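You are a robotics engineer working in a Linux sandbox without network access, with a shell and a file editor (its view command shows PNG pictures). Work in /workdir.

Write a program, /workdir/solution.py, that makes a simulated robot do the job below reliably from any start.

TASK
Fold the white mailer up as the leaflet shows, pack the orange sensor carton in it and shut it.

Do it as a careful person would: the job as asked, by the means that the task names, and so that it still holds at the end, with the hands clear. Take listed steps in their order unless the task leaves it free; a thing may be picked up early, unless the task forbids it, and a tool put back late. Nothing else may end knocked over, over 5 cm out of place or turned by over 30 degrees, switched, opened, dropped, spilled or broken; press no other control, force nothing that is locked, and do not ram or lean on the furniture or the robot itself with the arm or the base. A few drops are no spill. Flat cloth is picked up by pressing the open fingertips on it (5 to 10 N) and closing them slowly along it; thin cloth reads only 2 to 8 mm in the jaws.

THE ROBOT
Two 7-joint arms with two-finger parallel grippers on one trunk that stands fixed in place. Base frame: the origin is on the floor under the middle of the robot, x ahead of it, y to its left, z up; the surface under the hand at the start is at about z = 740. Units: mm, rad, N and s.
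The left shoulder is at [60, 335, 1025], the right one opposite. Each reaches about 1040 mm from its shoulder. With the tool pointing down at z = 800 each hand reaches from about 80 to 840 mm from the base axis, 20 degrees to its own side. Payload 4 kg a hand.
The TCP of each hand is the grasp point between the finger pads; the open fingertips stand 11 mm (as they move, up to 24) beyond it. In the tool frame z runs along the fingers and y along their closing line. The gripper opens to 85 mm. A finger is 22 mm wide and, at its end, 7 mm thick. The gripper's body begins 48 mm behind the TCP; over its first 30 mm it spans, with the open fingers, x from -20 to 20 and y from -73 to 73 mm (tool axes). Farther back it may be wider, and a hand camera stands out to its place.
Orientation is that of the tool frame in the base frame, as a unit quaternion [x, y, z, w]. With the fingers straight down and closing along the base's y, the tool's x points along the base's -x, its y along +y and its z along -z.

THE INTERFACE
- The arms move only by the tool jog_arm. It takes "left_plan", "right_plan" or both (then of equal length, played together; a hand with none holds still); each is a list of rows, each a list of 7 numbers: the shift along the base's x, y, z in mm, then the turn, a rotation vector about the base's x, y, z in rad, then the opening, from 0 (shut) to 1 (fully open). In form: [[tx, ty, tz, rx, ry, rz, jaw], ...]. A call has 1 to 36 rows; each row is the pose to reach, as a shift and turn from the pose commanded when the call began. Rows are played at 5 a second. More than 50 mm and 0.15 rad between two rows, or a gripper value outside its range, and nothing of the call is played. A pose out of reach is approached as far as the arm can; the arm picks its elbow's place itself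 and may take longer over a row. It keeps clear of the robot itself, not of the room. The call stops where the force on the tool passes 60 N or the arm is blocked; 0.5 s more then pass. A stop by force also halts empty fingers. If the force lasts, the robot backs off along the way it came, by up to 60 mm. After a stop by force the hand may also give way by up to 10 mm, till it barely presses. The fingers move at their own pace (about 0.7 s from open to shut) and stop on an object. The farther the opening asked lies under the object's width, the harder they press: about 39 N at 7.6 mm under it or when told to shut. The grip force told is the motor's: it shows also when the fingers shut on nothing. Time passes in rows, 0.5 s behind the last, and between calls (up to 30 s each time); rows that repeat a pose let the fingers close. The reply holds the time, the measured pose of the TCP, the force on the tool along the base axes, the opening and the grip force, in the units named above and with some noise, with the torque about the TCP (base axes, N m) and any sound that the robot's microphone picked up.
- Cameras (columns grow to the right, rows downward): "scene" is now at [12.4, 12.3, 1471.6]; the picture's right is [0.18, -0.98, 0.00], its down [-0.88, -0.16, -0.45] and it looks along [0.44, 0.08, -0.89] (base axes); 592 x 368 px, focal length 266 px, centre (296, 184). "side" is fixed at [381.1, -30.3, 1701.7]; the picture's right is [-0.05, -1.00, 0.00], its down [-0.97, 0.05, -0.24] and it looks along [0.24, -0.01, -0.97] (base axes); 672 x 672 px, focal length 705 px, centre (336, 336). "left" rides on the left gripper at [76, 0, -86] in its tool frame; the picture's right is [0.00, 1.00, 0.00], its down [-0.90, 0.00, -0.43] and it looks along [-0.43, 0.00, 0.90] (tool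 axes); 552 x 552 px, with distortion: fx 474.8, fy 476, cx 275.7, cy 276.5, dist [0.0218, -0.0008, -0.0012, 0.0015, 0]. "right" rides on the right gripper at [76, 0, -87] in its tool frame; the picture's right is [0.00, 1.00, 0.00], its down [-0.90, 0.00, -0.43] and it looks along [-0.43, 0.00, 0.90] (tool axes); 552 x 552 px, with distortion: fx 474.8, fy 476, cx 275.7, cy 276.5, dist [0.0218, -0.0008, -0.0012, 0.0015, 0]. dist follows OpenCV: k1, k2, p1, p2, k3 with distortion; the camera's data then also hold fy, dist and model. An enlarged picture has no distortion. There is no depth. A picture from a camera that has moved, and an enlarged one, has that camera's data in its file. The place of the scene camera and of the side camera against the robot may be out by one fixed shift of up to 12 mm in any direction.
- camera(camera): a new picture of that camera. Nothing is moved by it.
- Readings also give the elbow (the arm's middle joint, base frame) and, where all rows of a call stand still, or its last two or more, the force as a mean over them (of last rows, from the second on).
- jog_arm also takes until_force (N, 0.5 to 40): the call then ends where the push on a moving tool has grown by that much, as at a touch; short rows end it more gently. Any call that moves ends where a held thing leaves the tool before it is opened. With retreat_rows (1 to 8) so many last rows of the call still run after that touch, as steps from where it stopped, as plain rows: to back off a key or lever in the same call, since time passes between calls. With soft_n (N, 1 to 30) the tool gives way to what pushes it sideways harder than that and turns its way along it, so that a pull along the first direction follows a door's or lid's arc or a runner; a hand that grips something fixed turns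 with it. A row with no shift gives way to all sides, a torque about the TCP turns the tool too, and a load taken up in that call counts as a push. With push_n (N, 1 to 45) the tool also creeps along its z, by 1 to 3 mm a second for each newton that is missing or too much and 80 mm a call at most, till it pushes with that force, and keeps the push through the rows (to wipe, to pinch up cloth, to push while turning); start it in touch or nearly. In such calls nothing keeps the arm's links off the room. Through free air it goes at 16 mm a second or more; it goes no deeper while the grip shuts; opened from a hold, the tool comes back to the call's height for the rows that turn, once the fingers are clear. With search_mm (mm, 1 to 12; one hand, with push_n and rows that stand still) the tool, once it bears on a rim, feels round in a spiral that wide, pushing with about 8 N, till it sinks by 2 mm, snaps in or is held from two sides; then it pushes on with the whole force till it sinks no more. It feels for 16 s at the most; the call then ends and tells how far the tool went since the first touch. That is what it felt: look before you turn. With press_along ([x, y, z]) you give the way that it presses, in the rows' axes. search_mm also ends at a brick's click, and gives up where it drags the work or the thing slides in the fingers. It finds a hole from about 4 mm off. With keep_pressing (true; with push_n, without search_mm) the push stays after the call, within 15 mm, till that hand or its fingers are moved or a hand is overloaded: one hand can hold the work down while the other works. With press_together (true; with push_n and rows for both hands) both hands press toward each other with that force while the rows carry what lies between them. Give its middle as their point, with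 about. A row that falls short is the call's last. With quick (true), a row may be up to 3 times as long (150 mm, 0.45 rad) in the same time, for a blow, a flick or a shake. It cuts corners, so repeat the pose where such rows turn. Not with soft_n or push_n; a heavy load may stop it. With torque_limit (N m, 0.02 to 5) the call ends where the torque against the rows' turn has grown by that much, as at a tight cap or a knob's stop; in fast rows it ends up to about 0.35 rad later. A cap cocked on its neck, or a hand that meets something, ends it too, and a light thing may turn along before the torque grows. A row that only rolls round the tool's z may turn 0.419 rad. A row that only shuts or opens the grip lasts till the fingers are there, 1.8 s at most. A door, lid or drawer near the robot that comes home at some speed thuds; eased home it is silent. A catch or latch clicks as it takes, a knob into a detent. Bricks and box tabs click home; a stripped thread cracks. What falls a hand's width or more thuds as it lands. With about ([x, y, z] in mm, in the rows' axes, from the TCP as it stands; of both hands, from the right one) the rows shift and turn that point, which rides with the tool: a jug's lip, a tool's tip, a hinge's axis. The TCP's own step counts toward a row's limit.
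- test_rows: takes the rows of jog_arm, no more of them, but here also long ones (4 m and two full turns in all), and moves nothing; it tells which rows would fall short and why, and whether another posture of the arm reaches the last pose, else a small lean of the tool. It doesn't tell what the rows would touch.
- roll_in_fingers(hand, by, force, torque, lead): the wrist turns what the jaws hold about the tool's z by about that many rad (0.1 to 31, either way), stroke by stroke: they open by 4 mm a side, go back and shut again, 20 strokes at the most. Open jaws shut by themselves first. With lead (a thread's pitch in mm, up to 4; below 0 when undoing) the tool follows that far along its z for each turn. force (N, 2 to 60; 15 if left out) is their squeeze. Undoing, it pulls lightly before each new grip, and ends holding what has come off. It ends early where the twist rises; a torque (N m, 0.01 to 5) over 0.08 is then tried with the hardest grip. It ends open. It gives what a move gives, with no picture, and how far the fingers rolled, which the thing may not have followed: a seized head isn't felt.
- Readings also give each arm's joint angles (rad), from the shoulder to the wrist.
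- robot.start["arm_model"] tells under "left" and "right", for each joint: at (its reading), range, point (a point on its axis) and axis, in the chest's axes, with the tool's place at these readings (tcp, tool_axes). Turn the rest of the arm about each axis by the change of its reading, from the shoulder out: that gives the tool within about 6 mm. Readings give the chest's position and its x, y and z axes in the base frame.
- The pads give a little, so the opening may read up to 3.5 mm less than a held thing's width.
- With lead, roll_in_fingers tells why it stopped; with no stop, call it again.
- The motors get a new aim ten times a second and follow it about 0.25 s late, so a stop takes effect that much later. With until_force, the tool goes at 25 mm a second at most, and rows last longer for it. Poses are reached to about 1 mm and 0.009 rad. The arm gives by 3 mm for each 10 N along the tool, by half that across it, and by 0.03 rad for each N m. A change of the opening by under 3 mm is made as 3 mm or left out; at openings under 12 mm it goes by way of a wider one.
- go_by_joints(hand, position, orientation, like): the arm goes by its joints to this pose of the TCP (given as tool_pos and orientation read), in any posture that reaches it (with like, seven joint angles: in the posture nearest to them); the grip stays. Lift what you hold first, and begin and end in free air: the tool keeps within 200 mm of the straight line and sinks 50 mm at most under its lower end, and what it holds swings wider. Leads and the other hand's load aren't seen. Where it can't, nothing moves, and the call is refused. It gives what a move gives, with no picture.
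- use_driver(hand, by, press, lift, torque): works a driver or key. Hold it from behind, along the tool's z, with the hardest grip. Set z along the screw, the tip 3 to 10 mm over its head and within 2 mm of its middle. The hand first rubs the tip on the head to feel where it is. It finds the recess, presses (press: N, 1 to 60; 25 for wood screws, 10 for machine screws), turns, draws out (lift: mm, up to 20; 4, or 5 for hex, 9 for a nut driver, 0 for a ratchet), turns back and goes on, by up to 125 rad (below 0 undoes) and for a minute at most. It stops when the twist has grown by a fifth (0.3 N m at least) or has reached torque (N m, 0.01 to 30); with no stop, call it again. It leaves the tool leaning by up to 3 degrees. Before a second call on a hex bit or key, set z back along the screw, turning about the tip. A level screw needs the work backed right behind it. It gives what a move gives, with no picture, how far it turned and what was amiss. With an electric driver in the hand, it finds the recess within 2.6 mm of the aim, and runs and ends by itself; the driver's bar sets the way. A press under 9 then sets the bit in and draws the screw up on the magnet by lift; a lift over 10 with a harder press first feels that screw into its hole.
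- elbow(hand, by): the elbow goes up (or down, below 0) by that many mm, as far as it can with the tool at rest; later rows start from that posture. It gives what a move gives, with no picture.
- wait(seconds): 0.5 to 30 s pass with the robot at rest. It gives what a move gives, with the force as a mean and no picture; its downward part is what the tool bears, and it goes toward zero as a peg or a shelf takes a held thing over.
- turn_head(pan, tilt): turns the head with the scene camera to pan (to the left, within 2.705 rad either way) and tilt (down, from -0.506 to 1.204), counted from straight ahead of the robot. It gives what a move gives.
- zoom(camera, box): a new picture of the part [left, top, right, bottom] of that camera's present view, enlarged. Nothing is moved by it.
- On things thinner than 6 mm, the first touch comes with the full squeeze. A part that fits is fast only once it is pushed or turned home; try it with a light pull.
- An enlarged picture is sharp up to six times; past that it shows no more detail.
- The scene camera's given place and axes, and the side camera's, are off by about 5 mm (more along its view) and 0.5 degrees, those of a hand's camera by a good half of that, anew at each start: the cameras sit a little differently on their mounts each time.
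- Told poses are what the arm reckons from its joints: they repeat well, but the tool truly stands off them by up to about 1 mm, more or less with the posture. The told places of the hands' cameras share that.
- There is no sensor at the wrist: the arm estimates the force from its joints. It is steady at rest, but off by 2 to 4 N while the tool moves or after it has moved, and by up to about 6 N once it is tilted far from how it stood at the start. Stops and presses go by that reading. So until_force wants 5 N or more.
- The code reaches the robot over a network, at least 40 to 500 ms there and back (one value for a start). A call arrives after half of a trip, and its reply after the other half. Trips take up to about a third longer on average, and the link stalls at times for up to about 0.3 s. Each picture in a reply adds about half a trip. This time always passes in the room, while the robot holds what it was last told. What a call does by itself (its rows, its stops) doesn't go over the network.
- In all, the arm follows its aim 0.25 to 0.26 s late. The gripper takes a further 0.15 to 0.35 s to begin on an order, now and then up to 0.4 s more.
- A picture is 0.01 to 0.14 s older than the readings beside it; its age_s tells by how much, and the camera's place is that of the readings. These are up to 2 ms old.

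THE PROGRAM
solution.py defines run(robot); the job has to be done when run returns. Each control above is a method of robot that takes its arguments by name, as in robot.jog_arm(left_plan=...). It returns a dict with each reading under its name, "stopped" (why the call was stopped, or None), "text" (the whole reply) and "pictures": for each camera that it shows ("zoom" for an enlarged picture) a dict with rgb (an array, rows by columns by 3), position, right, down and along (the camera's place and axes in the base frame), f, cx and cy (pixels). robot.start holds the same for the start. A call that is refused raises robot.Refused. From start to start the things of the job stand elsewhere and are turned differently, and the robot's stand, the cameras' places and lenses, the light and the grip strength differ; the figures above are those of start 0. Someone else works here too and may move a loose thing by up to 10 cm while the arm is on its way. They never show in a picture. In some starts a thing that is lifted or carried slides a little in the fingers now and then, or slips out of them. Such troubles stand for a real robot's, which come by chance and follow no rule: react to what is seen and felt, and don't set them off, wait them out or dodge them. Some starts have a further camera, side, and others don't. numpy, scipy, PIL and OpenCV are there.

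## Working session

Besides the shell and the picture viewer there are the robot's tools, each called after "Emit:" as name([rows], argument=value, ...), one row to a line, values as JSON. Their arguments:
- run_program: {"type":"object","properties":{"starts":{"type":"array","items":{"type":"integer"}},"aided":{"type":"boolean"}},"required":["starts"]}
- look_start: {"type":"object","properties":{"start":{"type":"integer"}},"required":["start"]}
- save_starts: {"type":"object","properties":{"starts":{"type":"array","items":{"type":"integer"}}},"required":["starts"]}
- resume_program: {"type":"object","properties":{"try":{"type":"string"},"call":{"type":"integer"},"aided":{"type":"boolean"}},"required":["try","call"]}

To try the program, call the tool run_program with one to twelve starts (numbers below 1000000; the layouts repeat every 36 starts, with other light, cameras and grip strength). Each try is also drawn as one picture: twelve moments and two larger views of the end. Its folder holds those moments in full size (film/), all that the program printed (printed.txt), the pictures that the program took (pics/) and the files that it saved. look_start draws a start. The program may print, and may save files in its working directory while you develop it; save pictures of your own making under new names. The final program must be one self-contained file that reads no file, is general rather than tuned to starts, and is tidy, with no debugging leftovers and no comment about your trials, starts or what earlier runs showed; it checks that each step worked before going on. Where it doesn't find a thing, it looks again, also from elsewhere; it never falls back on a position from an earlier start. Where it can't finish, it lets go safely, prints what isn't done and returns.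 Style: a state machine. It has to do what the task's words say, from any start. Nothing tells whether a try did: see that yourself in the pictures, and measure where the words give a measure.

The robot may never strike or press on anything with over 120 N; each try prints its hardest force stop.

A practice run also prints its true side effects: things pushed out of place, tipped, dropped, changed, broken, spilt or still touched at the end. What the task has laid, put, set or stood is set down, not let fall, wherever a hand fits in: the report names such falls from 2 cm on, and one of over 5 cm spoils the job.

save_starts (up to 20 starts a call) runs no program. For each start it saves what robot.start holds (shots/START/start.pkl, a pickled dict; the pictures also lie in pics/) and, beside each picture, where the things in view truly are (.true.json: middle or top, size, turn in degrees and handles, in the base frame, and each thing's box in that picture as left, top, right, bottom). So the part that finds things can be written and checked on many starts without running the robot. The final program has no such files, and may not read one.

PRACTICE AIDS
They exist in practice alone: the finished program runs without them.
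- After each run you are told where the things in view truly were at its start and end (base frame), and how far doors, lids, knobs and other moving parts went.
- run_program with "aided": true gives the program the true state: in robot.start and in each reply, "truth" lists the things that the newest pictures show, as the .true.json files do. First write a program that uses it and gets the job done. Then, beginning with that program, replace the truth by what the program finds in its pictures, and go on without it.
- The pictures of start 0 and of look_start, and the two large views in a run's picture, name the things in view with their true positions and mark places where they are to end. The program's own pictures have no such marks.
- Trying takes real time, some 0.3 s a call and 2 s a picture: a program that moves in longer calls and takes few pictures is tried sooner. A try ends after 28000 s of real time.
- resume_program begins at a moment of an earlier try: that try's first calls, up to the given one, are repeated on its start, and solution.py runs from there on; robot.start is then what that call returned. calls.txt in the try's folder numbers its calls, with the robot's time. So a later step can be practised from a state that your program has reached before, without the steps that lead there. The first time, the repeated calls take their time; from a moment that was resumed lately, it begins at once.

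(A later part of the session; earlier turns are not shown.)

Emit:
run_program(starts=[144,145,146,147,148,149,150,151,152,153,154,155], aided=false)

```text
start 144: the program ran to its end; ended at 965 s after 433 calls; force stops 0; side effects: none; picture: runs/060_start144/film.png
truly, at the start (base frame, mm): white mailer middle [540.0, -113.0, 741.0], turned -163.0 degrees; orange sensor carton middle [610.0, 83.0, 754.0], turned -105.0 degrees; white mailer inside top [541.0, -116.0, 743.0], turned -163.0 degrees; white mailer right lid wing middle [492.0, -291.0, 741.0], turned to 0.0 degrees (shut 90.0, open 0.0); white mailer right back ear middle [460.0, -218.0, 741.0], turned to 0.0 degrees (shut 90.0, open 0.0); white mailer lid middle [585.0, -263.0, 741.0], turned to -0.0 degrees (shut 90.0, open 0.0); white mailer back wall middle [563.0, -188.0, 741.0], turned to -0.0 degrees (shut 90.0, open 0.0); white mailer right outer wall middle [429.0, -146.0, 741.0], turned to -0.0 degrees (shut 90.0, open 0.0); white mailer right wall top middle [399.0, -155.0, 741.0], turned to -0.0 degrees (shut 90.0, open 0.0); white mailer right inner wall middle [371.0, -163.0, 741.0], turned to -0.0 degrees (shut 90.0, open 0.0); white mailer tuck flap middle [606.0, -333.0, 741.0], turned to -0.0 degrees (shut 90.0, open 0.0); blue patch lead middle [512.0, -463.0, 742.0]; white mailer left lid wing middle [678.0, -235.0, 741.0], turned to 0.0 degrees (shut 90.0, open 0.0); white mailer right front ear middle [415.0, -69.0, 741.0], turned to -0.0 degrees (shut 90.0, open 0.0); blue plug middle [614.0, -440.0, 746.0], turned -90.0 degrees; white mailer front wall middle [518.0, -37.0, 741.0], turned to 0.0 degrees (shut 90.0, open 0.0)
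truly, at the end (base frame, mm): white mailer middle [455.0, -52.0, 741.0], turned -91.0 degrees; orange sensor carton middle [456.0, -42.0, 757.0], turned 90.0 degrees; white mailer inside top [459.0, -52.0, 743.0], turned -91.0 degrees; blue patch lead middle [512.0, -463.0, 742.0]; green patch lead middle [513.0, -549.0, 742.0]; blue plug middle [614.0, -440.0, 746.0], turned -90.0 degrees; white mailer right wall top middle [454.0, -137.0, 796.0], turned to 91.5 degrees (shut 90.0, open 0.0); green plug middle [614.0, -526.0, 746.0], turned -90.0 degrees; blue plug middle [638.0, -483.0, 746.0], turned -90.0 degrees; white mailer right outer wall middle [454.0, -140.0, 769.0], turned to 89.5 degrees (shut 90.0, open 0.0); white mailer right front ear middle [424.0, -137.0, 768.0], turned to 89.4 degrees (shut 90.0, open 0.0); white mailer right inner wall middle [454.0, -133.0, 770.0], turned to 87.8 degrees (shut 90.0, open 0.0); white mailer right back ear middle [482.0, -137.0, 767.0], turned to 89.4 degrees (shut 90.0, open 0.0); white mailer right lid wing middle [455.0, -124.0, 775.0], turned to 103.1 degrees (shut 90.0, open 0.0); yellow patch lead middle [513.0, -635.0, 742.0]; green plug middle [638.0, -569.0, 746.0], turned -90.0 degrees
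truly, parts that move: white mailer right lid wing turns from 90 (shut) to 0 (open) degrees: 0 at the start, 0 to 172 on the way, 103.1 at the end; white mailer right back ear turns from 90 (shut) to 0 (open) degrees: 0 at the start, -29.3 to 172 on the way, 89.4 at the end; white mailer lid turns from 90 (shut) to 0 (open) degrees: -0 at the start, -10.8 to 91.4 on the way, 91.4 at the end; white mailer back wall turns from 90 (shut) to 0 (open) degrees: -0 at the start, -0.1 to 148.6 on the way, 91.2 at the end; white mailer right outer wall turns from 90 (shut) to 0 (open) degrees: -0 at the start, -0.4 to 91 on the way, 89.5 at the end; white mailer right wall top turns from 90 (shut) to 0 (open) degrees: -0 at the start, -2.3 to 92.6 on the way, 91.5 at the end; white mailer right inner wall turns from 90 (shut) to 0 (open) degrees: -0 at the start, -0 to 109.2 on the way, 87.8 at the end; white mailer tuck flap turns from 90 (shut) to 0 (open) degrees: -0 at the start, -51.4 to 116.3 on the way, 88.2 at the end
Setback while trying to pack the carton: the fingers don't have the carton
Setback while trying to pack the carton: the carton is no longer where it was
The carton is packed and the mailer is shut.

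start 145: the program ran to its end; ended at 931 s after 420 calls; force stops 0; side effects: none; picture: runs/060_start145/film.png
truly, at the start (base frame, mm): white mailer middle [568.0, -67.0, 741.0], turned -149.0 degrees; orange sensor carton middle [616.0, 205.0, 754.0], turned -42.0 degrees; white mailer inside top [570.0, -70.0, 743.0], turned -149.0 degrees; white mailer right wall top middle [442.0, -143.0, 741.0], turned to -0.0 degrees (shut 90.0, open 0.0); white mailer right inner wall middle [417.0, -159.0, 741.0], turned to -0.0 degrees (shut 90.0, open 0.0); white mailer right outer wall middle [469.0, -127.0, 741.0], turned to -0.0 degrees (shut 90.0, open 0.0); white mailer left front ear middle [619.0, 56.0, 741.0], turned to -0.0 degrees (shut 90.0, open 0.0); white mailer right front ear middle [436.0, -56.0, 741.0], turned to -0.0 degrees (shut 90.0, open 0.0); white mailer right back ear middle [517.0, -189.0, 741.0], turned to 0.0 degrees (shut 90.0, open 0.0); white mailer front wall middle [527.0, 1.0, 741.0], turned to 0.0 degrees (shut 90.0, open 0.0); white mailer right lid wing middle [567.0, -251.0, 741.0], turned to 0.0 degrees (shut 90.0, open 0.0); white mailer back wall middle [609.0, -134.0, 741.0], turned to -0.0 degrees (shut 90.0, open 0.0); white mailer left outer wall middle [667.0, -6.0, 741.0], turned to -0.0 degrees (shut 90.0, open 0.0); white mailer left wall top middle [693.0, 10.0, 741.0], turned to -0.0 degrees (shut 90.0, open 0.0); mailer leaflet middle [844.0, 203.0, 873.0], turned -52.0 degrees; white mailer left inner wall middle [719.0, 26.0, 741.0], turned to -0.0 degrees (shut 90.0, open 0.0)
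truly, at the end (base frame, mm): white mailer middle [418.0, 19.0, 741.0], turned -90.0 degrees; orange sensor carton middle [418.0, 26.0, 757.0], turned -90.0 degrees; white mailer inside top [422.0, 19.0, 743.0], turned -90.0 degrees; white mailer left wall top middle [418.0, 104.0, 796.0], turned to 92.6 degrees (shut 90.0, open 0.0); white mailer left outer wall middle [418.0, 107.0, 769.0], turned to 89.5 degrees (shut 90.0, open 0.0); white mailer left front ear middle [389.0, 104.0, 768.0], turned to 89.5 degrees (shut 90.0, open 0.0); white mailer left back ear middle [447.0, 104.0, 767.0], turned to 89.4 degrees (shut 90.0, open 0.0); white mailer left inner wall middle [418.0, 100.0, 770.0], turned to 86.7 degrees (shut 90.0, open 0.0); white mailer left lid wing middle [419.0, 91.0, 775.0], turned to 103.2 degrees (shut 90.0, open 0.0); white mailer right wall top middle [418.0, -66.0, 796.0], turned to 92.9 degrees (shut 90.0, open 0.0); white mailer right outer wall middle [418.0, -70.0, 769.0], turned to 89.5 degrees (shut 90.0, open 0.0); white mailer right front ear middle [389.0, -66.0, 768.0], turned to 89.4 degrees (shut 90.0, open 0.0); white mailer right back ear middle [447.0, -66.0, 767.0], turned to 89.4 degrees (shut 90.0, open 0.0); white mailer right inner wall middle [418.0, -62.0, 769.0], turned to 86.4 degrees (shut 90.0, open 0.0); white mailer right lid wing middle [419.0, -54.0, 775.0], turned to 103.1 degrees (shut 90.0, open 0.0)
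truly, parts that move: white mailer right wall top turns from 90 (shut) to 0 (open) degrees: -0 at the start, -2.3 to 94.8 on the way, 92.9 at the end; white mailer right inner wall turns from 90 (shut) to 0 (open) degrees: -0 at the start, -0 to 110.8 on the way, 86.4 at the end; white mailer right outer wall turns from 90 (shut) to 0 (open) degrees: -0 at the start, -0 to 90.7 on the way, 89.5 at the end; white mailer left front ear turns from 90 (shut) to 0 (open) degrees: -0 at the start, -45.3 to 172 on the way, 89.5 at the end; white mailer right front ear turns from 90 (shut) to 0 (open) degrees: -0 at the start, -45.3 to 172 on the way, 89.4 at the end; white mailer right back ear turns from 90 (shut) to 0 (open) degrees: 0 at the start, -36.9 to 172 on the way, 89.4 at the end; white mailer front wall turns from 90 (shut) to 0 (open) degrees: 0 at the start, 0 to 152.9 on the way, 89.2 at the end; white mailer right lid wing turns from 90 (shut) to 0 (open) degrees: 0 at the start, 0 to 172 on the way, 103.1 at the end
The carton is packed and the mailer is shut.

start 146: the program ran to its end; ended at 899 s after 414 calls; force stops 0; side effects: none; picture: runs/060_start146/film.png
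truly, at the start (base frame, mm): white mailer middle [578.0, -102.0, 741.0], turned -55.0 degrees; orange sensor carton middle [385.0, -15.0, 754.0], turned -9.0 degrees; white mailer inside top [582.0, -100.0, 743.0], turned -55.0 degrees; white mailer right front ear middle [576.0, -235.0, 741.0], turned to -0.0 degrees (shut 90.0, open 0.0); white mailer left inner wall middle [477.0, 43.0, 741.0], turned to -0.0 degrees (shut 90.0, open 0.0); white mailer front wall middle [514.0, -147.0, 741.0], turned to 0.0 degrees (shut 90.0, open 0.0); white mailer left wall top middle [494.0, 18.0, 741.0], turned to -0.0 degrees (shut 90.0, open 0.0); white mailer left outer wall middle [512.0, -7.0, 741.0], turned to -0.0 degrees (shut 90.0, open 0.0); white mailer left back ear middle [581.0, 30.0, 741.0], turned to 0.0 degrees (shut 90.0, open 0.0); white mailer left front ear middle [453.0, -59.0, 741.0], turned to -0.0 degrees (shut 90.0, open 0.0); white mailer right outer wall middle [645.0, -198.0, 741.0], turned to -0.0 degrees (shut 90.0, open 0.0); white mailer right wall top middle [662.0, -223.0, 741.0], turned to -0.0 degrees (shut 90.0, open 0.0); white mailer right inner wall middle [679.0, -248.0, 741.0], turned to -0.0 degrees (shut 90.0, open 0.0); white mailer left lid wing middle [652.0, 67.0, 741.0], turned to 0.0 degrees (shut 90.0, open 0.0); white mailer back wall middle [643.0, -57.0, 741.0], turned to -0.0 degrees (shut 90.0, open 0.0); white mailer right back ear middle [703.0, -146.0, 741.0], turned to 0.0 degrees (shut 90.0, open 0.0)
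truly, at the end (base frame, mm): white mailer middle [427.0, -49.0, 741.0], turned -90.0 degrees; orange sensor carton middle [425.0, -37.0, 757.0], turned -90.0 degrees; white mailer inside top [431.0, -49.0, 743.0], turned -90.0 degrees; white mailer right wall top middle [427.0, -134.0, 796.0], turned to 92.4 degrees (shut 90.0, open 0.0); white mailer right outer wall middle [427.0, -138.0, 769.0], turned to 89.5 degrees (shut 90.0, open 0.0); white mailer right inner wall middle [427.0, -130.0, 770.0], turned to 86.9 degrees (shut 90.0, open 0.0); white mailer right back ear middle [456.0, -134.0, 767.0], turned to 89.4 degrees (shut 90.0, open 0.0); white mailer right lid wing middle [428.0, -122.0, 775.0], turned to 103.0 degrees (shut 90.0, open 0.0); white mailer lid middle [427.0, -49.0, 794.0], turned to 91.4 degrees (shut 90.0, open 0.0); white mailer left wall top middle [426.0, 36.0, 796.0], turned to 92.3 degrees (shut 90.0, open 0.0); white mailer front wall middle [375.0, -49.0, 769.0], turned to 89.2 degrees (shut 90.0, open 0.0); white mailer tuck flap middle [378.0, -49.0, 768.0], turned to 88.1 degrees (shut 90.0, open 0.0); white mailer back wall middle [478.0, -49.0, 769.0], turned to 91.2 degrees (shut 90.0, open 0.0)
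truly, parts that move: white mailer right front ear turns from 90 (shut) to 0 (open) degrees: -0 at the start, -49.2 to 172 on the way, 89.4 at the end; white mailer left inner wall turns from 90 (shut) to 0 (open) degrees: -0 at the start, -0 to 111.8 on the way, 86.9 at the end; white mailer front wall turns from 90 (shut) to 0 (open) degrees: 0 at the start, 0 to 153.9 on the way, 89.2 at the end; white mailer left wall top turns from 90 (shut) to 0 (open) degrees: -0 at the start, -2.5 to 97.6 on the way, 92.3 at the end; white mailer left outer wall turns from 90 (shut) to 0 (open) degrees: -0 at the start, -0.9 to 90.6 on the way, 89.5 at the end; white mailer left back ear turns from 90 (shut) to 0 (open) degrees: 0 at the start, -33.9 to 172 on the way, 89.4 at the end; white mailer left front ear turns from 90 (shut) to 0 (open) degrees: -0 at the start, -49.2 to 172 on the way, 89.4 at the end; white mailer right outer wall turns from 90 (shut) to 0 (open) degrees: -0 at the start, -0 to 90.7 on the way, 89.5 at the end
The carton is packed and the mailer is shut.

start 147: the program ran to its end; ended at 885 s after 406 calls; force stops 0; side effects: none; picture: runs/060_start147/film.png
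truly, at the start (base frame, mm): white mailer middle [536.0, -125.0, 741.0], turned 66.0 degrees; orange sensor carton middle [526.0, 137.0, 754.0], turned -70.0 degrees; white mailer inside top [532.0, -123.0, 743.0], turned 66.0 degrees; white mailer left inner wall middle [464.0, -287.0, 741.0], turned to -0.0 degrees (shut 90.0, open 0.0); white mailer left wall top middle [476.0, -259.0, 741.0], turned to -0.0 degrees (shut 90.0, open 0.0); white mailer left front ear middle [563.0, -255.0, 741.0], turned to -0.0 degrees (shut 90.0, open 0.0); white mailer left outer wall middle [489.0, -231.0, 741.0], turned to -0.0 degrees (shut 90.0, open 0.0); white mailer left back ear middle [421.0, -192.0, 741.0], turned to 0.0 degrees (shut 90.0, open 0.0); white mailer right lid wing middle [432.0, 27.0, 741.0], turned to 0.0 degrees (shut 90.0, open 0.0); white mailer front wall middle [608.0, -157.0, 741.0], turned to 0.0 degrees (shut 90.0, open 0.0); white mailer right back ear middle [509.0, 5.0, 741.0], turned to 0.0 degrees (shut 90.0, open 0.0); white mailer back wall middle [464.0, -93.0, 741.0], turned to -0.0 degrees (shut 90.0, open 0.0); white mailer left lid wing middle [353.0, -150.0, 741.0], turned to 0.0 degrees (shut 90.0, open 0.0); white mailer right inner wall middle [608.0, 37.0, 741.0], turned to -0.0 degrees (shut 90.0, open 0.0); white mailer right wall top middle [596.0, 9.0, 741.0], turned to -0.0 degrees (shut 90.0, open 0.0); white mailer lid middle [393.0, -61.0, 741.0], turned to -0.0 degrees (shut 90.0, open 0.0)
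truly, at the end (base frame, mm): white mailer middle [443.0, -61.0, 741.0], turned -88.0 degrees; orange sensor carton middle [443.0, -55.0, 757.0], turned -88.0 degrees; white mailer inside top [447.0, -61.0, 743.0], turned -88.0 degrees; white mailer right wall top middle [445.0, -146.0, 796.0], turned to 91.9 degrees (shut 90.0, open 0.0); white mailer right outer wall middle [445.0, -149.0, 769.0], turned to 89.5 degrees (shut 90.0, open 0.0); white mailer right front ear middle [416.0, -147.0, 768.0], turned to 89.4 degrees (shut 90.0, open 0.0); white mailer right inner wall middle [445.0, -142.0, 770.0], turned to 87.4 degrees (shut 90.0, open 0.0); white mailer right lid wing middle [446.0, -133.0, 775.0], turned to 103.1 degrees (shut 90.0, open 0.0); white mailer right back ear middle [474.0, -145.0, 767.0], turned to 89.4 degrees (shut 90.0, open 0.0); white mailer lid middle [443.0, -61.0, 794.0], turned to 91.4 degrees (shut 90.0, open 0.0); white mailer front wall middle [391.0, -62.0, 769.0], turned to 89.3 degrees (shut 90.0, open 0.0); white mailer tuck flap middle [394.0, -62.0, 768.0], turned to 88.1 degrees (shut 90.0, open 0.0); white mailer back wall middle [494.0, -59.0, 769.0], turned to 91.1 degrees (shut 90.0, open 0.0); white mailer left wall top middle [441.0, 25.0, 796.0], turned to 92.1 degrees (shut 90.0, open 0.0)
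truly, parts that move: white mailer left inner wall turns from 90 (shut) to 0 (open) degrees: -0 at the start, -0 to 110.6 on the way, 87.1 at the end; white mailer left wall top turns from 90 (shut) to 0 (open) degrees: -0 at the start, -2.4 to 94.4 on the way, 92.1 at the end; white mailer left front ear turns from 90 (shut) to 0 (open) degrees: -0 at the start, -48.5 to 172 on the way, 89.4 at the end; white mailer left outer wall turns from 90 (shut) to 0 (open) degrees: -0 at the start, -1.1 to 90.6 on the way, 89.5 at the end; white mailer left back ear turns from 90 (shut) to 0 (open) degrees: 0 at the start, -36.7 to 172 on the way, 89.4 at the end; white mailer right lid wing turns from 90 (shut) to 0 (open) degrees: 0 at the start, 0 to 172 on the way, 103.1 at the end; white mailer front wall turns from 90 (shut) to 0 (open) degrees: 0 at the start, 0 to 153.7 on the way, 89.3 at the end; white mailer right back ear turns from 90 (shut) to 0 (open) degrees: 0 at the start, -36.7 to 172 on the way, 89.4 at the end
The carton is packed and the mailer is shut.

start 148: the program ran to its end; ended at 930 s after 397 calls; force stops 0; side effects: none; picture: runs/060_start148/film.png
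truly, at the start (base frame, mm): white mailer middle [471.0, -152.0, 741.0], turned -173.0 degrees; orange sensor carton middle [677.0, 131.0, 754.0], turned -20.0 degrees; white mailer inside top [471.0, -156.0, 743.0], turned -173.0 degrees; white mailer left front ear middle [569.0, -63.0, 741.0], turned to -0.0 degrees (shut 90.0, open 0.0); white mailer front wall middle [462.0, -74.0, 741.0], turned to 0.0 degrees (shut 90.0, open 0.0); white mailer right lid wing middle [393.0, -320.0, 741.0], turned to 0.0 degrees (shut 90.0, open 0.0); white mailer lid middle [489.0, -308.0, 741.0], turned to -0.0 degrees (shut 90.0, open 0.0); white mailer tuck flap middle [498.0, -381.0, 741.0], turned to -0.0 degrees (shut 90.0, open 0.0); white mailer left outer wall middle [586.0, -139.0, 741.0], turned to -0.0 degrees (shut 90.0, open 0.0); white mailer left wall top middle [617.0, -135.0, 741.0], turned to -0.0 degrees (shut 90.0, open 0.0); white mailer right back ear middle [373.0, -242.0, 741.0], turned to 0.0 degrees (shut 90.0, open 0.0); white mailer back wall middle [480.0, -231.0, 741.0], turned to -0.0 degrees (shut 90.0, open 0.0); white mailer left inner wall middle [647.0, -132.0, 741.0], turned to -0.0 degrees (shut 90.0, open 0.0); white mailer right front ear middle [355.0, -88.0, 741.0], turned to -0.0 degrees (shut 90.0, open 0.0); white mailer left lid wing middle [585.0, -297.0, 741.0], turned to 0.0 degrees (shut 90.0, open 0.0); white mailer right outer wall middle [356.0, -166.0, 741.0], turned to -0.0 degrees (shut 90.0, open 0.0)
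truly, at the end (base frame, mm): white mailer middle [423.0, -27.0, 741.0], turned -91.0 degrees; orange sensor carton middle [423.0, -19.0, 757.0], turned 89.0 degrees; white mailer inside top [427.0, -27.0, 743.0], turned -91.0 degrees; blue patch lead middle [462.0, -513.0, 742.0]; blue plug middle [563.0, -490.0, 746.0], turned -90.0 degrees; green patch lead middle [462.0, -599.0, 742.0]; blue plug middle [587.0, -534.0, 746.0], turned -90.0 degrees; green plug middle [563.0, -576.0, 746.0], turned -90.0 degrees; white mailer right wall top middle [422.0, -112.0, 796.0], turned to 92.7 degrees (shut 90.0, open 0.0); white mailer right outer wall middle [422.0, -115.0, 769.0], turned to 89.5 degrees (shut 90.0, open 0.0); white mailer right front ear middle [393.0, -111.0, 768.0], turned to 89.4 degrees (shut 90.0, open 0.0); white mailer right back ear middle [451.0, -112.0, 767.0], turned to 89.4 degrees (shut 90.0, open 0.0); white mailer right inner wall middle [422.0, -108.0, 769.0], turned to 86.6 degrees (shut 90.0, open 0.0); white mailer right lid wing middle [423.0, -99.0, 775.0], turned to 103.1 degrees (shut 90.0, open 0.0); green plug middle [587.0, -620.0, 746.0], turned -90.0 degrees; yellow patch lead middle [462.0, -686.0, 742.0]
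truly, parts that move: white mailer left front ear turns from 90 (shut) to 0 (open) degrees: -0 at the start, -47.9 to 172 on the way, 89.4 at the end; white mailer front wall turns from 90 (shut) to 0 (open) degrees: 0 at the start, 0 to 153.6 on the way, 89.3 at the end; white mailer right lid wing turns from 90 (shut) to 0 (open) degrees: 0 at the start, 0 to 172 on the way, 103.1 at the end; white mailer lid turns from 90 (shut) to 0 (open) degrees: -0 at the start, -9.9 to 91 on the way, 91 at the end; white mailer tuck flap turns from 90 (shut) to 0 (open) degrees: -0 at the start, -52 to 116.4 on the way, 88.5 at the end; white mailer left outer wall turns from 90 (shut) to 0 (open) degrees: -0 at the start, -0 to 90.6 on the way, 89.5 at the end; white mailer left wall top turns from 90 (shut) to 0 (open) degrees: -0 at the start, -2.4 to 94.5 on the way, 92.5 at the end; white mailer right back ear turns from 90 (shut) to 0 (open) degrees: 0 at the start, -35 to 172 on the way, 89.4 at the end
The carton is packed and the mailer is shut.

start 149: the program ran to its end; ended at 984 s after 463 calls; force stops 1, the hardest at 64 N; side effects: none; picture: runs/060_start149/film.png
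truly, at the start (base frame, mm): white mailer middle [431.0, -139.0, 741.0], turned -50.0 degrees; orange sensor carton middle [469.0, 178.0, 754.0], turned -24.0 degrees; white mailer inside top [434.0, -137.0, 743.0], turned -50.0 degrees; white mailer front wall middle [371.0, -190.0, 741.0], turned to 0.0 degrees (shut 90.0, open 0.0); white mailer left lid wing middle [489.0, 36.0, 741.0], turned to 0.0 degrees (shut 90.0, open 0.0); white mailer right front ear middle [441.0, -271.0, 741.0], turned to -0.0 degrees (shut 90.0, open 0.0); white mailer right outer wall middle [506.0, -228.0, 741.0], turned to -0.0 degrees (shut 90.0, open 0.0); white mailer left back ear middle [422.0, -7.0, 741.0], turned to 0.0 degrees (shut 90.0, open 0.0); white mailer right wall top middle [526.0, -251.0, 741.0], turned to -0.0 degrees (shut 90.0, open 0.0); white mailer back wall middle [492.0, -88.0, 741.0], turned to -0.0 degrees (shut 90.0, open 0.0); white mailer left front ear middle [303.0, -107.0, 741.0], turned to -0.0 degrees (shut 90.0, open 0.0); white mailer right back ear middle [560.0, -171.0, 741.0], turned to 0.0 degrees (shut 90.0, open 0.0); white mailer right inner wall middle [545.0, -274.0, 741.0], turned to -0.0 degrees (shut 90.0, open 0.0); white mailer left outer wall middle [357.0, -50.0, 741.0], turned to -0.0 degrees (shut 90.0, open 0.0); white mailer left inner wall middle [317.0, -4.0, 741.0], turned to -0.0 degrees (shut 90.0, open 0.0); white mailer left wall top middle [337.0, -27.0, 741.0], turned to -0.0 degrees (shut 90.0, open 0.0)
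truly, at the end (base frame, mm): white mailer middle [446.0, -17.0, 741.0], turned -90.0 degrees; orange sensor carton middle [666.0, 247.0, 754.0], turned -14.0 degrees; white mailer inside top [450.0, -17.0, 743.0], turned -90.0 degrees; blue plug middle [464.0, -390.0, 746.0], turned -90.0 degrees; blue plug middle [488.0, -433.0, 746.0], turned -90.0 degrees; blue patch lead middle [362.0, -413.0, 742.0]; green plug middle [464.0, -476.0, 746.0], turned -90.0 degrees; green patch lead middle [363.0, -499.0, 742.0]; green plug middle [488.0, -519.0, 746.0], turned -90.0 degrees; yellow plug middle [464.0, -562.0, 746.0], turned -90.0 degrees; white mailer right lid wing middle [494.0, -114.0, 847.0], turned to 7.2 degrees (shut 90.0, open 0.0); yellow patch lead middle [363.0, -585.0, 742.0]; white mailer left inner wall middle [446.0, 121.0, 812.0], turned to 25.5 degrees (shut 90.0, open 0.0); white mailer right inner wall middle [446.0, -131.0, 797.0], turned to -2.9 degrees (shut 90.0, open 0.0); yellow plug middle [488.0, -605.0, 746.0], turned -90.0 degrees; white mailer right wall top middle [446.0, -150.0, 773.0], turned to 98.7 degrees (shut 90.0, open 0.0)
truly, parts that move: white mailer front wall turns from 90 (shut) to 0 (open) degrees: 0 at the start, 0 to 151.7 on the way, 89.8 at the end; white mailer left lid wing turns from 90 (shut) to 0 (open) degrees: 0 at the start, 0 to 0.5 on the way, 0.3 at the end; white mailer right front ear turns from 90 (shut) to 0 (open) degrees: -0 at the start, -40.8 to 172 on the way, 93.1 at the end; white mailer right outer wall turns from 90 (shut) to 0 (open) degrees: -0 at the start, -0 to 91.4 on the way, 31.9 at the end; white mailer left back ear turns from 90 (shut) to 0 (open) degrees: 0 at the start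, -52 to 172 on the way, 90.4 at the end; white mailer right wall top turns from 90 (shut) to 0 (open) degrees: -0 at the start, -3.5 to 164 on the way, 98.7 at the end; white mailer back wall turns from 90 (shut) to 0 (open) degrees: -0 at the start, -0.1 to 154.5 on the way, 88.2 at the end; white mailer left front ear turns from 90 (shut) to 0 (open) degrees: -0 at the start, -40.8 to 172 on the way, 93 at the end
Setback while trying to put the carton out of the way: the fingers came down on something
Setback while trying to roll a side wall over into its slot: the tab did not click home
Setback while trying to roll a side wall over into its slot: the tab did not click home
Setback while trying to roll a side wall over into its slot: stopped in row 2 (right hand): the force on the tool passed its limit at 64 N (the readings are from after the stop)
Setback while trying to roll a side wall over into its slot: the tab did not click home
Setback while trying to raise a side wall: the fingers don't have the side wall
Setback while trying to raise a side wall: the fingers don't have the side wall
Setback while trying to roll a side wall over into its slot: the tab did not click home
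Not done: roll a side wall over into its slot; pack the carton; bend the wings and the tuck flap; shut the lid

start 150: the program ran to its end; ended at 1022 s after 426 calls; force stops 0; side effects: none; picture: runs/060_start150/film.png
truly, at the start (base frame, mm): white mailer middle [543.0, -163.0, 741.0], turned -42.0 degrees; orange sensor carton middle [400.0, 185.0, 754.0], turned 56.0 degrees; white mailer inside top [546.0, -160.0, 743.0], turned -42.0 degrees; white mailer front wall middle [491.0, -221.0, 741.0], turned to -0.0 degrees (shut 90.0, open 0.0); white mailer right front ear middle [571.0, -292.0, 741.0], turned to -0.0 degrees (shut 90.0, open 0.0); white mailer left front ear middle [412.0, -149.0, 741.0], turned to -0.0 degrees (shut 90.0, open 0.0); white mailer left lid wing middle [576.0, 19.0, 741.0], turned to 0.0 degrees (shut 90.0, open 0.0); white mailer left inner wall middle [412.0, -45.0, 741.0], turned to 0.0 degrees (shut 90.0, open 0.0); white mailer left back ear middle [515.0, -33.0, 741.0], turned to 0.0 degrees (shut 90.0, open 0.0); white mailer left wall top middle [434.0, -65.0, 741.0], turned to -0.0 degrees (shut 90.0, open 0.0); white mailer right outer wall middle [630.0, -240.0, 741.0], turned to -0.0 degrees (shut 90.0, open 0.0); white mailer left outer wall middle [457.0, -85.0, 741.0], turned to -0.0 degrees (shut 90.0, open 0.0); white mailer right wall top middle [652.0, -261.0, 741.0], turned to -0.0 degrees (shut 90.0, open 0.0); white mailer right inner wall middle [675.0, -281.0, 741.0], turned to 0.0 degrees (shut 90.0, open 0.0); white mailer back wall middle [596.0, -104.0, 741.0], turned to -0.0 degrees (shut 90.0, open 0.0); white mailer right back ear middle [675.0, -177.0, 741.0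], turned to 0.0 degrees (shut 90.0, open 0.0)
truly, at the end (base frame, mm): white mailer middle [430.0, 19.0, 741.0], turned -91.0 degrees; orange sensor carton middle [429.0, 28.0, 757.0], turned -90.0 degrees; white mailer inside top [434.0, 19.0, 743.0], turned -91.0 degrees; white mailer left wall top middle [431.0, 105.0, 796.0], turned to 92.2 degrees (shut 90.0, open 0.0); white mailer left outer wall middle [431.0, 108.0, 769.0], turned to 89.5 degrees (shut 90.0, open 0.0); white mailer left front ear middle [401.0, 105.0, 768.0], turned to 89.4 degrees (shut 90.0, open 0.0); white mailer left inner wall middle [431.0, 101.0, 770.0], turned to 87.1 degrees (shut 90.0, open 0.0); white mailer left back ear middle [459.0, 104.0, 767.0], turned to 89.4 degrees (shut 90.0, open 0.0); white mailer left lid wing middle [431.0, 92.0, 775.0], turned to 103.2 degrees (shut 90.0, open 0.0); white mailer right wall top middle [429.0, -66.0, 796.0], turned to 91.6 degrees (shut 90.0, open 0.0); white mailer right outer wall middle [429.0, -69.0, 769.0], turned to 89.5 degrees (shut 90.0, open 0.0); white mailer right front ear middle [399.0, -65.0, 768.0], turned to 89.4 degrees (shut 90.0, open 0.0); white mailer right back ear middle [457.0, -66.0, 767.0], turned to 89.4 degrees (shut 90.0, open 0.0); white mailer right inner wall middle [429.0, -62.0, 770.0], turned to 87.6 degrees (shut 90.0, open 0.0); white mailer right lid wing middle [430.0, -53.0, 775.0], turned to 103.1 degrees (shut 90.0, open 0.0)
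truly, parts that move: white mailer front wall turns from 90 (shut) to 0 (open) degrees: -0 at the start, -0.1 to 154.3 on the way, 89.3 at the end; white mailer right front ear turns from 90 (shut) to 0 (open) degrees: -0 at the start, -50.6 to 172 on the way, 89.4 at the end; white mailer left front ear turns from 90 (shut) to 0 (open) degrees: -0 at the start, -50.6 to 172 on the way, 89.4 at the end; white mailer left lid wing turns from 90 (shut) to 0 (open) degrees: 0 at the start, 0 to 172 on the way, 103.2 at the end; white mailer left inner wall turns from 90 (shut) to 0 (open) degrees: 0 at the start, 0 to 109.3 on the way, 87.1 at the end; white mailer left back ear turns from 90 (shut) to 0 (open) degrees: 0 at the start, -31.4 to 172 on the way, 89.4 at the end; white mailer left wall top turns from 90 (shut) to 0 (open) degrees: -0 at the start, -2.6 to 94.8 on the way, 92.2 at the end; white mailer right outer wall turns from 90 (shut) to 0 (open) degrees: -0 at the start, -0 to 90.6 on the way, 89.5 at the end
The carton is packed and the mailer is shut.

start 151: the program ran to its end; ended at 945 s after 422 calls; force stops 0; side effects: none; picture: runs/060_start151/film.png
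truly, at the start (base frame, mm): white mailer middle [606.0, -241.0, 741.0], turned -57.0 degrees; orange sensor carton middle [625.0, 54.0, 754.0], turned 46.0 degrees; white mailer inside top [609.0, -239.0, 743.0], turned -57.0 degrees; white mailer right front ear middle [599.0, -374.0, 741.0], turned to -0.0 degrees (shut 90.0, open 0.0); white mailer front wall middle [540.0, -284.0, 741.0], turned to 0.0 degrees (shut 90.0, open 0.0); white mailer left inner wall middle [509.0, -93.0, 741.0], turned to -0.0 degrees (shut 90.0, open 0.0); white mailer right outer wall middle [669.0, -339.0, 741.0], turned to -0.0 degrees (shut 90.0, open 0.0); white mailer left wall top middle [526.0, -118.0, 741.0], turned to -0.0 degrees (shut 90.0, open 0.0); white mailer right wall top middle [686.0, -364.0, 741.0], turned to -0.0 degrees (shut 90.0, open 0.0); white mailer left front ear middle [482.0, -194.0, 741.0], turned to -0.0 degrees (shut 90.0, open 0.0); white mailer right inner wall middle [702.0, -390.0, 741.0], turned to -0.0 degrees (shut 90.0, open 0.0); white mailer left outer wall middle [542.0, -144.0, 741.0], turned to -0.0 degrees (shut 90.0, open 0.0); white mailer left back ear middle [612.0, -109.0, 741.0], turned to 0.0 degrees (shut 90.0, open 0.0); white mailer left lid wing middle [684.0, -75.0, 741.0], turned to 0.0 degrees (shut 90.0, open 0.0); white mailer right back ear middle [729.0, -289.0, 741.0], turned to 0.0 degrees (shut 90.0, open 0.0); white mailer back wall middle [672.0, -198.0, 741.0], turned to -0.0 degrees (shut 90.0, open 0.0)
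truly, at the end (base frame, mm): white mailer middle [468.0, -44.0, 741.0], turned -88.0 degrees; orange sensor carton middle [469.0, -38.0, 757.0], turned -89.0 degrees; white mailer inside top [472.0, -44.0, 743.0], turned -88.0 degrees; white mailer right wall top middle [471.0, -129.0, 796.0], turned to 91.9 degrees (shut 90.0, open 0.0); white mailer right front ear middle [442.0, -130.0, 768.0], turned to 89.4 degrees (shut 90.0, open 0.0); white mailer right outer wall middle [471.0, -132.0, 769.0], turned to 89.5 degrees (shut 90.0, open 0.0); white mailer right inner wall middle [471.0, -125.0, 770.0], turned to 87.4 degrees (shut 90.0, open 0.0); white mailer right lid wing middle [472.0, -116.0, 775.0], turned to 103.1 degrees (shut 90.0, open 0.0); white mailer right back ear middle [500.0, -128.0, 767.0], turned to 89.4 degrees (shut 90.0, open 0.0); white mailer left wall top middle [466.0, 41.0, 796.0], turned to 91.5 degrees (shut 90.0, open 0.0); white mailer lid middle [469.0, -44.0, 794.0], turned to 91.3 degrees (shut 90.0, open 0.0); white mailer front wall middle [417.0, -46.0, 769.0], turned to 89.2 degrees (shut 90.0, open 0.0); white mailer tuck flap middle [420.0, -45.0, 768.0], turned to 88.3 degrees (shut 90.0, open 0.0); white mailer left outer wall middle [466.0, 45.0, 769.0], turned to 89.5 degrees (shut 90.0, open 0.0)
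truly, parts that move: white mailer right front ear turns from 90 (shut) to 0 (open) degrees: -0 at the start, -35 to 172 on the way, 89.4 at the end; white mailer front wall turns from 90 (shut) to 0 (open) degrees: 0 at the start, 0 to 150.2 on the way, 89.2 at the end; white mailer left inner wall turns from 90 (shut) to 0 (open) degrees: -0 at the start, -0.1 to 109.5 on the way, 87.7 at the end; white mailer right outer wall turns from 90 (shut) to 0 (open) degrees: -0 at the start, -0 to 90.6 on the way, 89.5 at the end; white mailer left wall top turns from 90 (shut) to 0 (open) degrees: -0 at the start, -2.5 to 94.7 on the way, 91.5 at the end; white mailer right wall top turns from 90 (shut) to 0 (open) degrees: -0 at the start, -2.5 to 96.8 on the way, 91.9 at the end; white mailer left front ear turns from 90 (shut) to 0 (open) degrees: -0 at the start, -35 to 172 on the way, 89.4 at the end; white mailer right inner wall turns from 90 (shut) to 0 (open) degrees: -0 at the start, -0 to 108.7 on the way, 87.4 at the end
The carton is packed and the mailer is shut.

start 152: the program ran to its end; ended at 1006 s after 425 calls; force stops 0; side effects: none; picture: runs/060_start152/film.png
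truly, at the start (base frame, mm): white mailer middle [480.0, 12.0, 741.0], turned -62.0 degrees; orange sensor carton middle [485.0, 282.0, 754.0], turned -104.0 degrees; white mailer inside top [484.0, 14.0, 743.0], turned -62.0 degrees; white mailer right wall top middle [550.0, -118.0, 741.0], turned to -0.0 degrees (shut 90.0, open 0.0); white mailer right inner wall middle [564.0, -144.0, 741.0], turned to -0.0 degrees (shut 90.0, open 0.0); white mailer right outer wall middle [535.0, -90.0, 741.0], turned to -0.0 degrees (shut 90.0, open 0.0); white mailer right front ear middle [463.0, -119.0, 741.0], turned to -0.0 degrees (shut 90.0, open 0.0); white mailer right back ear middle [599.0, -46.0, 741.0], turned to 0.0 degrees (shut 90.0, open 0.0); white mailer front wall middle [411.0, -25.0, 741.0], turned to 0.0 degrees (shut 90.0, open 0.0); mailer leaflet middle [784.0, 336.0, 873.0], turned -51.0 degrees; white mailer left lid wing middle [573.0, 171.0, 741.0], turned to 0.0 degrees (shut 90.0, open 0.0); white mailer back wall middle [550.0, 49.0, 741.0], turned to -0.0 degrees (shut 90.0, open 0.0); white mailer right lid wing middle [664.0, 1.0, 741.0], turned to 0.0 degrees (shut 90.0, open 0.0); white mailer left back ear middle [498.0, 143.0, 741.0], turned to 0.0 degrees (shut 90.0, open 0.0); white mailer left inner wall middle [397.0, 168.0, 741.0], turned to -0.0 degrees (shut 90.0, open 0.0); white mailer left wall top middle [411.0, 141.0, 741.0], turned to -0.0 degrees (shut 90.0, open 0.0)
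truly, at the end (base frame, mm): white mailer middle [451.0, 77.0, 741.0], turned -92.0 degrees; orange sensor carton middle [451.0, 87.0, 757.0], turned 89.0 degrees; white mailer inside top [455.0, 77.0, 743.0], turned -92.0 degrees; white mailer left wall top middle [454.0, 162.0, 796.0], turned to 92.4 degrees (shut 90.0, open 0.0); white mailer left outer wall middle [454.0, 166.0, 769.0], turned to 89.5 degrees (shut 90.0, open 0.0); white mailer left front ear middle [424.0, 163.0, 768.0], turned to 89.4 degrees (shut 90.0, open 0.0); white mailer left inner wall middle [454.0, 159.0, 770.0], turned to 86.8 degrees (shut 90.0, open 0.0); white mailer left lid wing middle [454.0, 150.0, 776.0], turned to 103.2 degrees (shut 90.0, open 0.0); white mailer left back ear middle [482.0, 161.0, 767.0], turned to 89.4 degrees (shut 90.0, open 0.0); white mailer lid middle [452.0, 77.0, 795.0], turned to 90.1 degrees (shut 90.0, open 0.0); white mailer tuck flap middle [403.0, 79.0, 770.0], turned to 89.5 degrees (shut 90.0, open 0.0); white mailer front wall middle [400.0, 79.0, 769.0], turned to 89.3 degrees (shut 90.0, open 0.0); mailer leaflet middle [784.0, 336.0, 873.0], turned -51.0 degrees; white mailer back wall middle [502.0, 76.0, 769.0], turned to 91.1 degrees (shut 90.0, open 0.0)
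truly, parts that move: white mailer right wall top turns from 90 (shut) to 0 (open) degrees: -0 at the start, -2.4 to 97.5 on the way, 90 at the end; white mailer right inner wall turns from 90 (shut) to 0 (open) degrees: -0 at the start, -0 to 109.1 on the way, 89.2 at the end; white mailer right outer wall turns from 90 (shut) to 0 (open) degrees: -0 at the start, -0 to 90.6 on the way, 89.5 at the end; white mailer right front ear turns from 90 (shut) to 0 (open) degrees: -0 at the start, -36.7 to 172 on the way, 89.4 at the end; white mailer right back ear turns from 90 (shut) to 0 (open) degrees: 0 at the start, -28.6 to 172 on the way, 89.4 at the end; white mailer front wall turns from 90 (shut) to 0 (open) degrees: 0 at the start, 0 to 150.7 on the way, 89.3 at the end; white mailer left lid wing turns from 90 (shut) to 0 (open) degrees: 0 at the start, -0.2 to 172 on the way, 103.2 at the end; white mailer back wall turns from 90 (shut) to 0 (open) degrees: -0 at the start, -0.1 to 148.4 on the way, 91.1 at the end
Setback while trying to see how the mailer stands: the mailer is not to be made out
Setback while trying to see how the mailer stands: the mailer is not to be made out
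The carton is packed and the mailer is shut.

start 153: the program ran to its end; ended at 915 s after 423 calls; force stops 0; side effects: none; picture: runs/060_start153/film.png
truly, at the start (base frame, mm): white mailer middle [552.0, 11.0, 741.0], turned -63.0 degrees; orange sensor carton middle [529.0, 302.0, 754.0], turned 174.0 degrees; white mailer inside top [556.0, 13.0, 743.0], turned -63.0 degrees; white mailer right front ear middle [532.0, -120.0, 741.0], turned to -0.0 degrees (shut 90.0, open 0.0); white mailer right outer wall middle [605.0, -92.0, 741.0], turned to -0.0 degrees (shut 90.0, open 0.0); white mailer front wall middle [482.0, -25.0, 741.0], turned to 0.0 degrees (shut 90.0, open 0.0); white mailer right wall top middle [619.0, -119.0, 741.0], turned to -0.0 degrees (shut 90.0, open 0.0); white mailer right inner wall middle [633.0, -146.0, 741.0], turned to -0.0 degrees (shut 90.0, open 0.0); white mailer right back ear middle [670.0, -49.0, 741.0], turned to 0.0 degrees (shut 90.0, open 0.0); white mailer left inner wall middle [471.0, 168.0, 741.0], turned to -0.0 degrees (shut 90.0, open 0.0); white mailer back wall middle [623.0, 47.0, 741.0], turned to -0.0 degrees (shut 90.0, open 0.0); white mailer left wall top middle [485.0, 142.0, 741.0], turned to -0.0 degrees (shut 90.0, open 0.0); white mailer left front ear middle [434.0, 71.0, 741.0], turned to -0.0 degrees (shut 90.0, open 0.0); white mailer left outer wall middle [499.0, 114.0, 741.0], turned to -0.0 degrees (shut 90.0, open 0.0); white mailer left back ear middle [572.0, 142.0, 741.0], turned to 0.0 degrees (shut 90.0, open 0.0); white mailer right lid wing middle [736.0, -3.0, 741.0], turned to 0.0 degrees (shut 90.0, open 0.0)
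truly, at the end (base frame, mm): white mailer middle [487.0, 17.0, 741.0], turned -84.0 degrees; orange sensor carton middle [484.0, 27.0, 757.0], turned 97.0 degrees; white mailer inside top [491.0, 17.0, 743.0], turned -84.0 degrees; white mailer left wall top middle [478.0, 102.0, 796.0], turned to 93.7 degrees (shut 90.0, open 0.0); white mailer left outer wall middle [478.0, 105.0, 769.0], turned to 89.5 degrees (shut 90.0, open 0.0); white mailer left front ear middle [449.0, 98.0, 768.0], turned to 89.4 degrees (shut 90.0, open 0.0); white mailer left inner wall middle [478.0, 98.0, 769.0], turned to 85.6 degrees (shut 90.0, open 0.0); white mailer left back ear middle [506.0, 105.0, 767.0], turned to 89.4 degrees (shut 90.0, open 0.0); white mailer left lid wing middle [480.0, 89.0, 775.0], turned to 103.2 degrees (shut 90.0, open 0.0); mailer leaflet middle [777.0, 366.0, 873.0], turned -43.0 degrees; white mailer right wall top middle [497.0, -68.0, 796.0], turned to 91.3 degrees (shut 90.0, open 0.0); white mailer right outer wall middle [497.0, -71.0, 769.0], turned to 89.5 degrees (shut 90.0, open 0.0); white mailer right inner wall middle [496.0, -64.0, 770.0], turned to 88.0 degrees (shut 90.0, open 0.0); white mailer right lid wing middle [496.0, -55.0, 775.0], turned to 103.0 degrees (shut 90.0, open 0.0); white mailer right back ear middle [525.0, -64.0, 767.0], turned to 89.4 degrees (shut 90.0, open 0.0)
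truly, parts that move: white mailer right front ear turns from 90 (shut) to 0 (open) degrees: -0 at the start, -50.4 to 172 on the way, 89.4 at the end; white mailer right outer wall turns from 90 (shut) to 0 (open) degrees: -0 at the start, -0.2 to 90.5 on the way, 89.5 at the end; white mailer front wall turns from 90 (shut) to 0 (open) degrees: 0 at the start, 0 to 154.2 on the way, 89.3 at the end; white mailer right wall top turns from 90 (shut) to 0 (open) degrees: -0 at the start, -2.5 to 93.9 on the way, 91.3 at the end; white mailer right inner wall turns from 90 (shut) to 0 (open) degrees: -0 at the start, -0 to 109.6 on the way, 88 at the end; white mailer right back ear turns from 90 (shut) to 0 (open) degrees: 0 at the start, -44.4 to 172 on the way, 89.4 at the end; white mailer left inner wall turns from 90 (shut) to 0 (open) degrees: -0 at the start, -0 to 109.1 on the way, 85.6 at the end; white mailer back wall turns from 90 (shut) to 0 (open) degrees: -0 at the start, -0.1 to 152.4 on the way, 91.1 at the end
The carton is packed and the mailer is shut.

start 154: the program ran to its end; ended at 937 s after 408 calls; force stops 0; side effects: none; picture: runs/060_start154/film.png
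truly, at the start (base frame, mm): white mailer middle [534.0, -160.0, 741.0], turned -24.0 degrees; orange sensor carton middle [461.0, 119.0, 754.0], turned -137.0 degrees; white mailer inside top [536.0, -156.0, 743.0], turned -24.0 degrees; white mailer right front ear middle [600.0, -274.0, 741.0], turned to -0.0 degrees (shut 90.0, open 0.0); white mailer front wall middle [502.0, -232.0, 741.0], turned to 0.0 degrees (shut 90.0, open 0.0); white mailer right outer wall middle [640.0, -207.0, 741.0], turned to -0.0 degrees (shut 90.0, open 0.0); white mailer right wall top middle [668.0, -220.0, 741.0], turned to -0.0 degrees (shut 90.0, open 0.0); white mailer left front ear middle [404.0, -187.0, 741.0], turned to -0.0 degrees (shut 90.0, open 0.0); white mailer right inner wall middle [696.0, -232.0, 741.0], turned to -0.0 degrees (shut 90.0, open 0.0); white mailer left lid wing middle [509.0, 23.0, 741.0], turned to 0.0 degrees (shut 90.0, open 0.0); white mailer left outer wall middle [428.0, -113.0, 741.0], turned to -0.0 degrees (shut 90.0, open 0.0); white mailer right back ear middle [664.0, -133.0, 741.0], turned to 0.0 degrees (shut 90.0, open 0.0); white mailer back wall middle [566.0, -88.0, 741.0], turned to -0.0 degrees (shut 90.0, open 0.0); white mailer left back ear middle [467.0, -45.0, 741.0], turned to 0.0 degrees (shut 90.0, open 0.0); white mailer left wall top middle [400.0, -100.0, 741.0], turned to -0.0 degrees (shut 90.0, open 0.0); white mailer tuck flap middle [627.0, 50.0, 741.0], turned to -0.0 degrees (shut 90.0, open 0.0)
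truly, at the end (base frame, mm): white mailer middle [438.0, -46.0, 741.0], turned -89.0 degrees; orange sensor carton middle [437.0, -40.0, 757.0], turned -89.0 degrees; white mailer inside top [442.0, -46.0, 743.0], turned -89.0 degrees; white mailer right wall top middle [440.0, -132.0, 796.0], turned to 92.9 degrees (shut 90.0, open 0.0); white mailer right outer wall middle [440.0, -135.0, 769.0], turned to 89.5 degrees (shut 90.0, open 0.0); white mailer right front ear middle [410.0, -132.0, 768.0], turned to 89.4 degrees (shut 90.0, open 0.0); white mailer right inner wall middle [440.0, -128.0, 769.0], turned to 86.4 degrees (shut 90.0, open 0.0); white mailer right back ear middle [468.0, -131.0, 767.0], turned to 89.4 degrees (shut 90.0, open 0.0); white mailer right lid wing middle [440.0, -119.0, 775.0], turned to 103.0 degrees (shut 90.0, open 0.0); white mailer lid middle [438.0, -46.0, 794.0], turned to 91.5 degrees (shut 90.0, open 0.0); white mailer left wall top middle [436.0, 39.0, 796.0], turned to 91.2 degrees (shut 90.0, open 0.0); white mailer front wall middle [386.0, -47.0, 769.0], turned to 89.3 degrees (shut 90.0, open 0.0); white mailer tuck flap middle [389.0, -47.0, 768.0], turned to 88.0 degrees (shut 90.0, open 0.0); white mailer left outer wall middle [436.0, 42.0, 769.0], turned to 89.5 degrees (shut 90.0, open 0.0)
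truly, parts that move: white mailer right front ear turns from 90 (shut) to 0 (open) degrees: -0 at the start, -49.5 to 172 on the way, 89.4 at the end; white mailer front wall turns from 90 (shut) to 0 (open) degrees: 0 at the start, 0 to 154 on the way, 89.3 at the end; white mailer right outer wall turns from 90 (shut) to 0 (open) degrees: -0 at the start, -0 to 90.6 on the way, 89.5 at the end; white mailer right wall top turns from 90 (shut) to 0 (open) degrees: -0 at the start, -2.4 to 96.1 on the way, 92.9 at the end; white mailer left front ear turns from 90 (shut) to 0 (open) degrees: -0 at the start, -49.5 to 172 on the way, 89.4 at the end; white mailer right inner wall turns from 90 (shut) to 0 (open) degrees: -0 at the start, -0 to 109.3 on the way, 86.4 at the end; white mailer left lid wing turns from 90 (shut) to 0 (open) degrees: 0 at the start, 0 to 172 on the way, 103.2 at the end; white mailer left outer wall turns from 90 (shut) to 0 (open) degrees: -0 at the start, -0.1 to 90.6 on the way, 89.5 at the end
The carton is packed and the mailer is shut.

start 155: the program ran to its end; ended at 956 s after 413 calls; force stops 0; side effects: none; picture: runs/060_start155/film.png
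truly, at the start (base frame, mm): white mailer middle [560.0, -55.0, 741.0], turned -105.0 degrees; orange sensor carton middle [377.0, 59.0, 754.0], turned -65.0 degrees; white mailer inside top [564.0, -56.0, 743.0], turned -105.0 degrees; white mailer right inner wall middle [514.0, -226.0, 741.0], turned to -0.0 degrees (shut 90.0, open 0.0); white mailer right wall top middle [522.0, -197.0, 741.0], turned to -0.0 degrees (shut 90.0, open 0.0); white mailer right outer wall middle [530.0, -167.0, 741.0], turned to -0.0 degrees (shut 90.0, open 0.0); white mailer right front ear middle [458.0, -138.0, 741.0], turned to -0.0 degrees (shut 90.0, open 0.0); white mailer right back ear middle [607.0, -179.0, 741.0], turned to 0.0 degrees (shut 90.0, open 0.0); white mailer front wall middle [484.0, -35.0, 741.0], turned to 0.0 degrees (shut 90.0, open 0.0); white mailer right lid wing middle [687.0, -190.0, 741.0], turned to 0.0 degrees (shut 90.0, open 0.0); white mailer left inner wall middle [607.0, 116.0, 741.0], turned to -0.0 degrees (shut 90.0, open 0.0); white mailer left front ear middle [514.0, 69.0, 741.0], turned to -0.0 degrees (shut 90.0, open 0.0); white mailer back wall middle [637.0, -76.0, 741.0], turned to -0.0 degrees (shut 90.0, open 0.0); white mailer left wall top middle [599.0, 87.0, 741.0], turned to -0.0 degrees (shut 90.0, open 0.0); white mailer left outer wall middle [591.0, 57.0, 741.0], turned to -0.0 degrees (shut 90.0, open 0.0); white mailer lid middle [711.0, -96.0, 741.0], turned to -0.0 degrees (shut 90.0, open 0.0)
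truly, at the end (base frame, mm): white mailer middle [441.0, -43.0, 741.0], turned -89.0 degrees; orange sensor carton middle [440.0, -30.0, 757.0], turned 91.0 degrees; white mailer inside top [445.0, -43.0, 743.0], turned -89.0 degrees; white mailer right wall top middle [442.0, -128.0, 796.0], turned to 92.8 degrees (shut 90.0, open 0.0); white mailer right outer wall middle [442.0, -131.0, 769.0], turned to 89.5 degrees (shut 90.0, open 0.0); white mailer right front ear middle [412.0, -128.0, 768.0], turned to 89.4 degrees (shut 90.0, open 0.0); white mailer right inner wall middle [442.0, -124.0, 769.0], turned to 86.5 degrees (shut 90.0, open 0.0); white mailer right back ear middle [470.0, -128.0, 767.0], turned to 89.4 degrees (shut 90.0, open 0.0); white mailer right lid wing middle [442.0, -115.0, 775.0], turned to 103.1 degrees (shut 90.0, open 0.0); white mailer left wall top middle [440.0, 42.0, 796.0], turned to 91.5 degrees (shut 90.0, open 0.0); white mailer lid middle [441.0, -43.0, 794.0], turned to 91.4 degrees (shut 90.0, open 0.0); white mailer left outer wall middle [439.0, 46.0, 769.0], turned to 89.5 degrees (shut 90.0, open 0.0); white mailer front wall middle [389.0, -44.0, 769.0], turned to 89.2 degrees (shut 90.0, open 0.0); white mailer left front ear middle [410.0, 42.0, 768.0], turned to 89.4 degrees (shut 90.0, open 0.0); white mailer tuck flap middle [392.0, -44.0, 768.0], turned to 88.1 degrees (shut 90.0, open 0.0)
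truly, parts that move: white mailer right inner wall turns from 90 (shut) to 0 (open) degrees: -0 at the start, -0.1 to 108.9 on the way, 86.5 at the end; white mailer right wall top turns from 90 (shut) to 0 (open) degrees: -0 at the start, -2.4 to 95.6 on the way, 92.8 at the end; white mailer right outer wall turns from 90 (shut) to 0 (open) degrees: -0 at the start, -0.1 to 90.7 on the way, 89.5 at the end; white mailer right front ear turns from 90 (shut) to 0 (open) degrees: -0 at the start, -44 to 172 on the way, 89.4 at the end; white mailer right back ear turns from 90 (shut) to 0 (open) degrees: 0 at the start, -47 to 172 on the way, 89.4 at the end; white mailer front wall turns from 90 (shut) to 0 (open) degrees: 0 at the start, 0 to 152.5 on the way, 89.2 at the end; white mailer right lid wing turns from 90 (shut) to 0 (open) degrees: 0 at the start, 0 to 172 on the way, 103.1 at the end; white mailer left inner wall turns from 90 (shut) to 0 (open) degrees: -0 at the start, -0 to 109.1 on the way, 87.8 at the end
The carton is packed and the mailer is shut.
```

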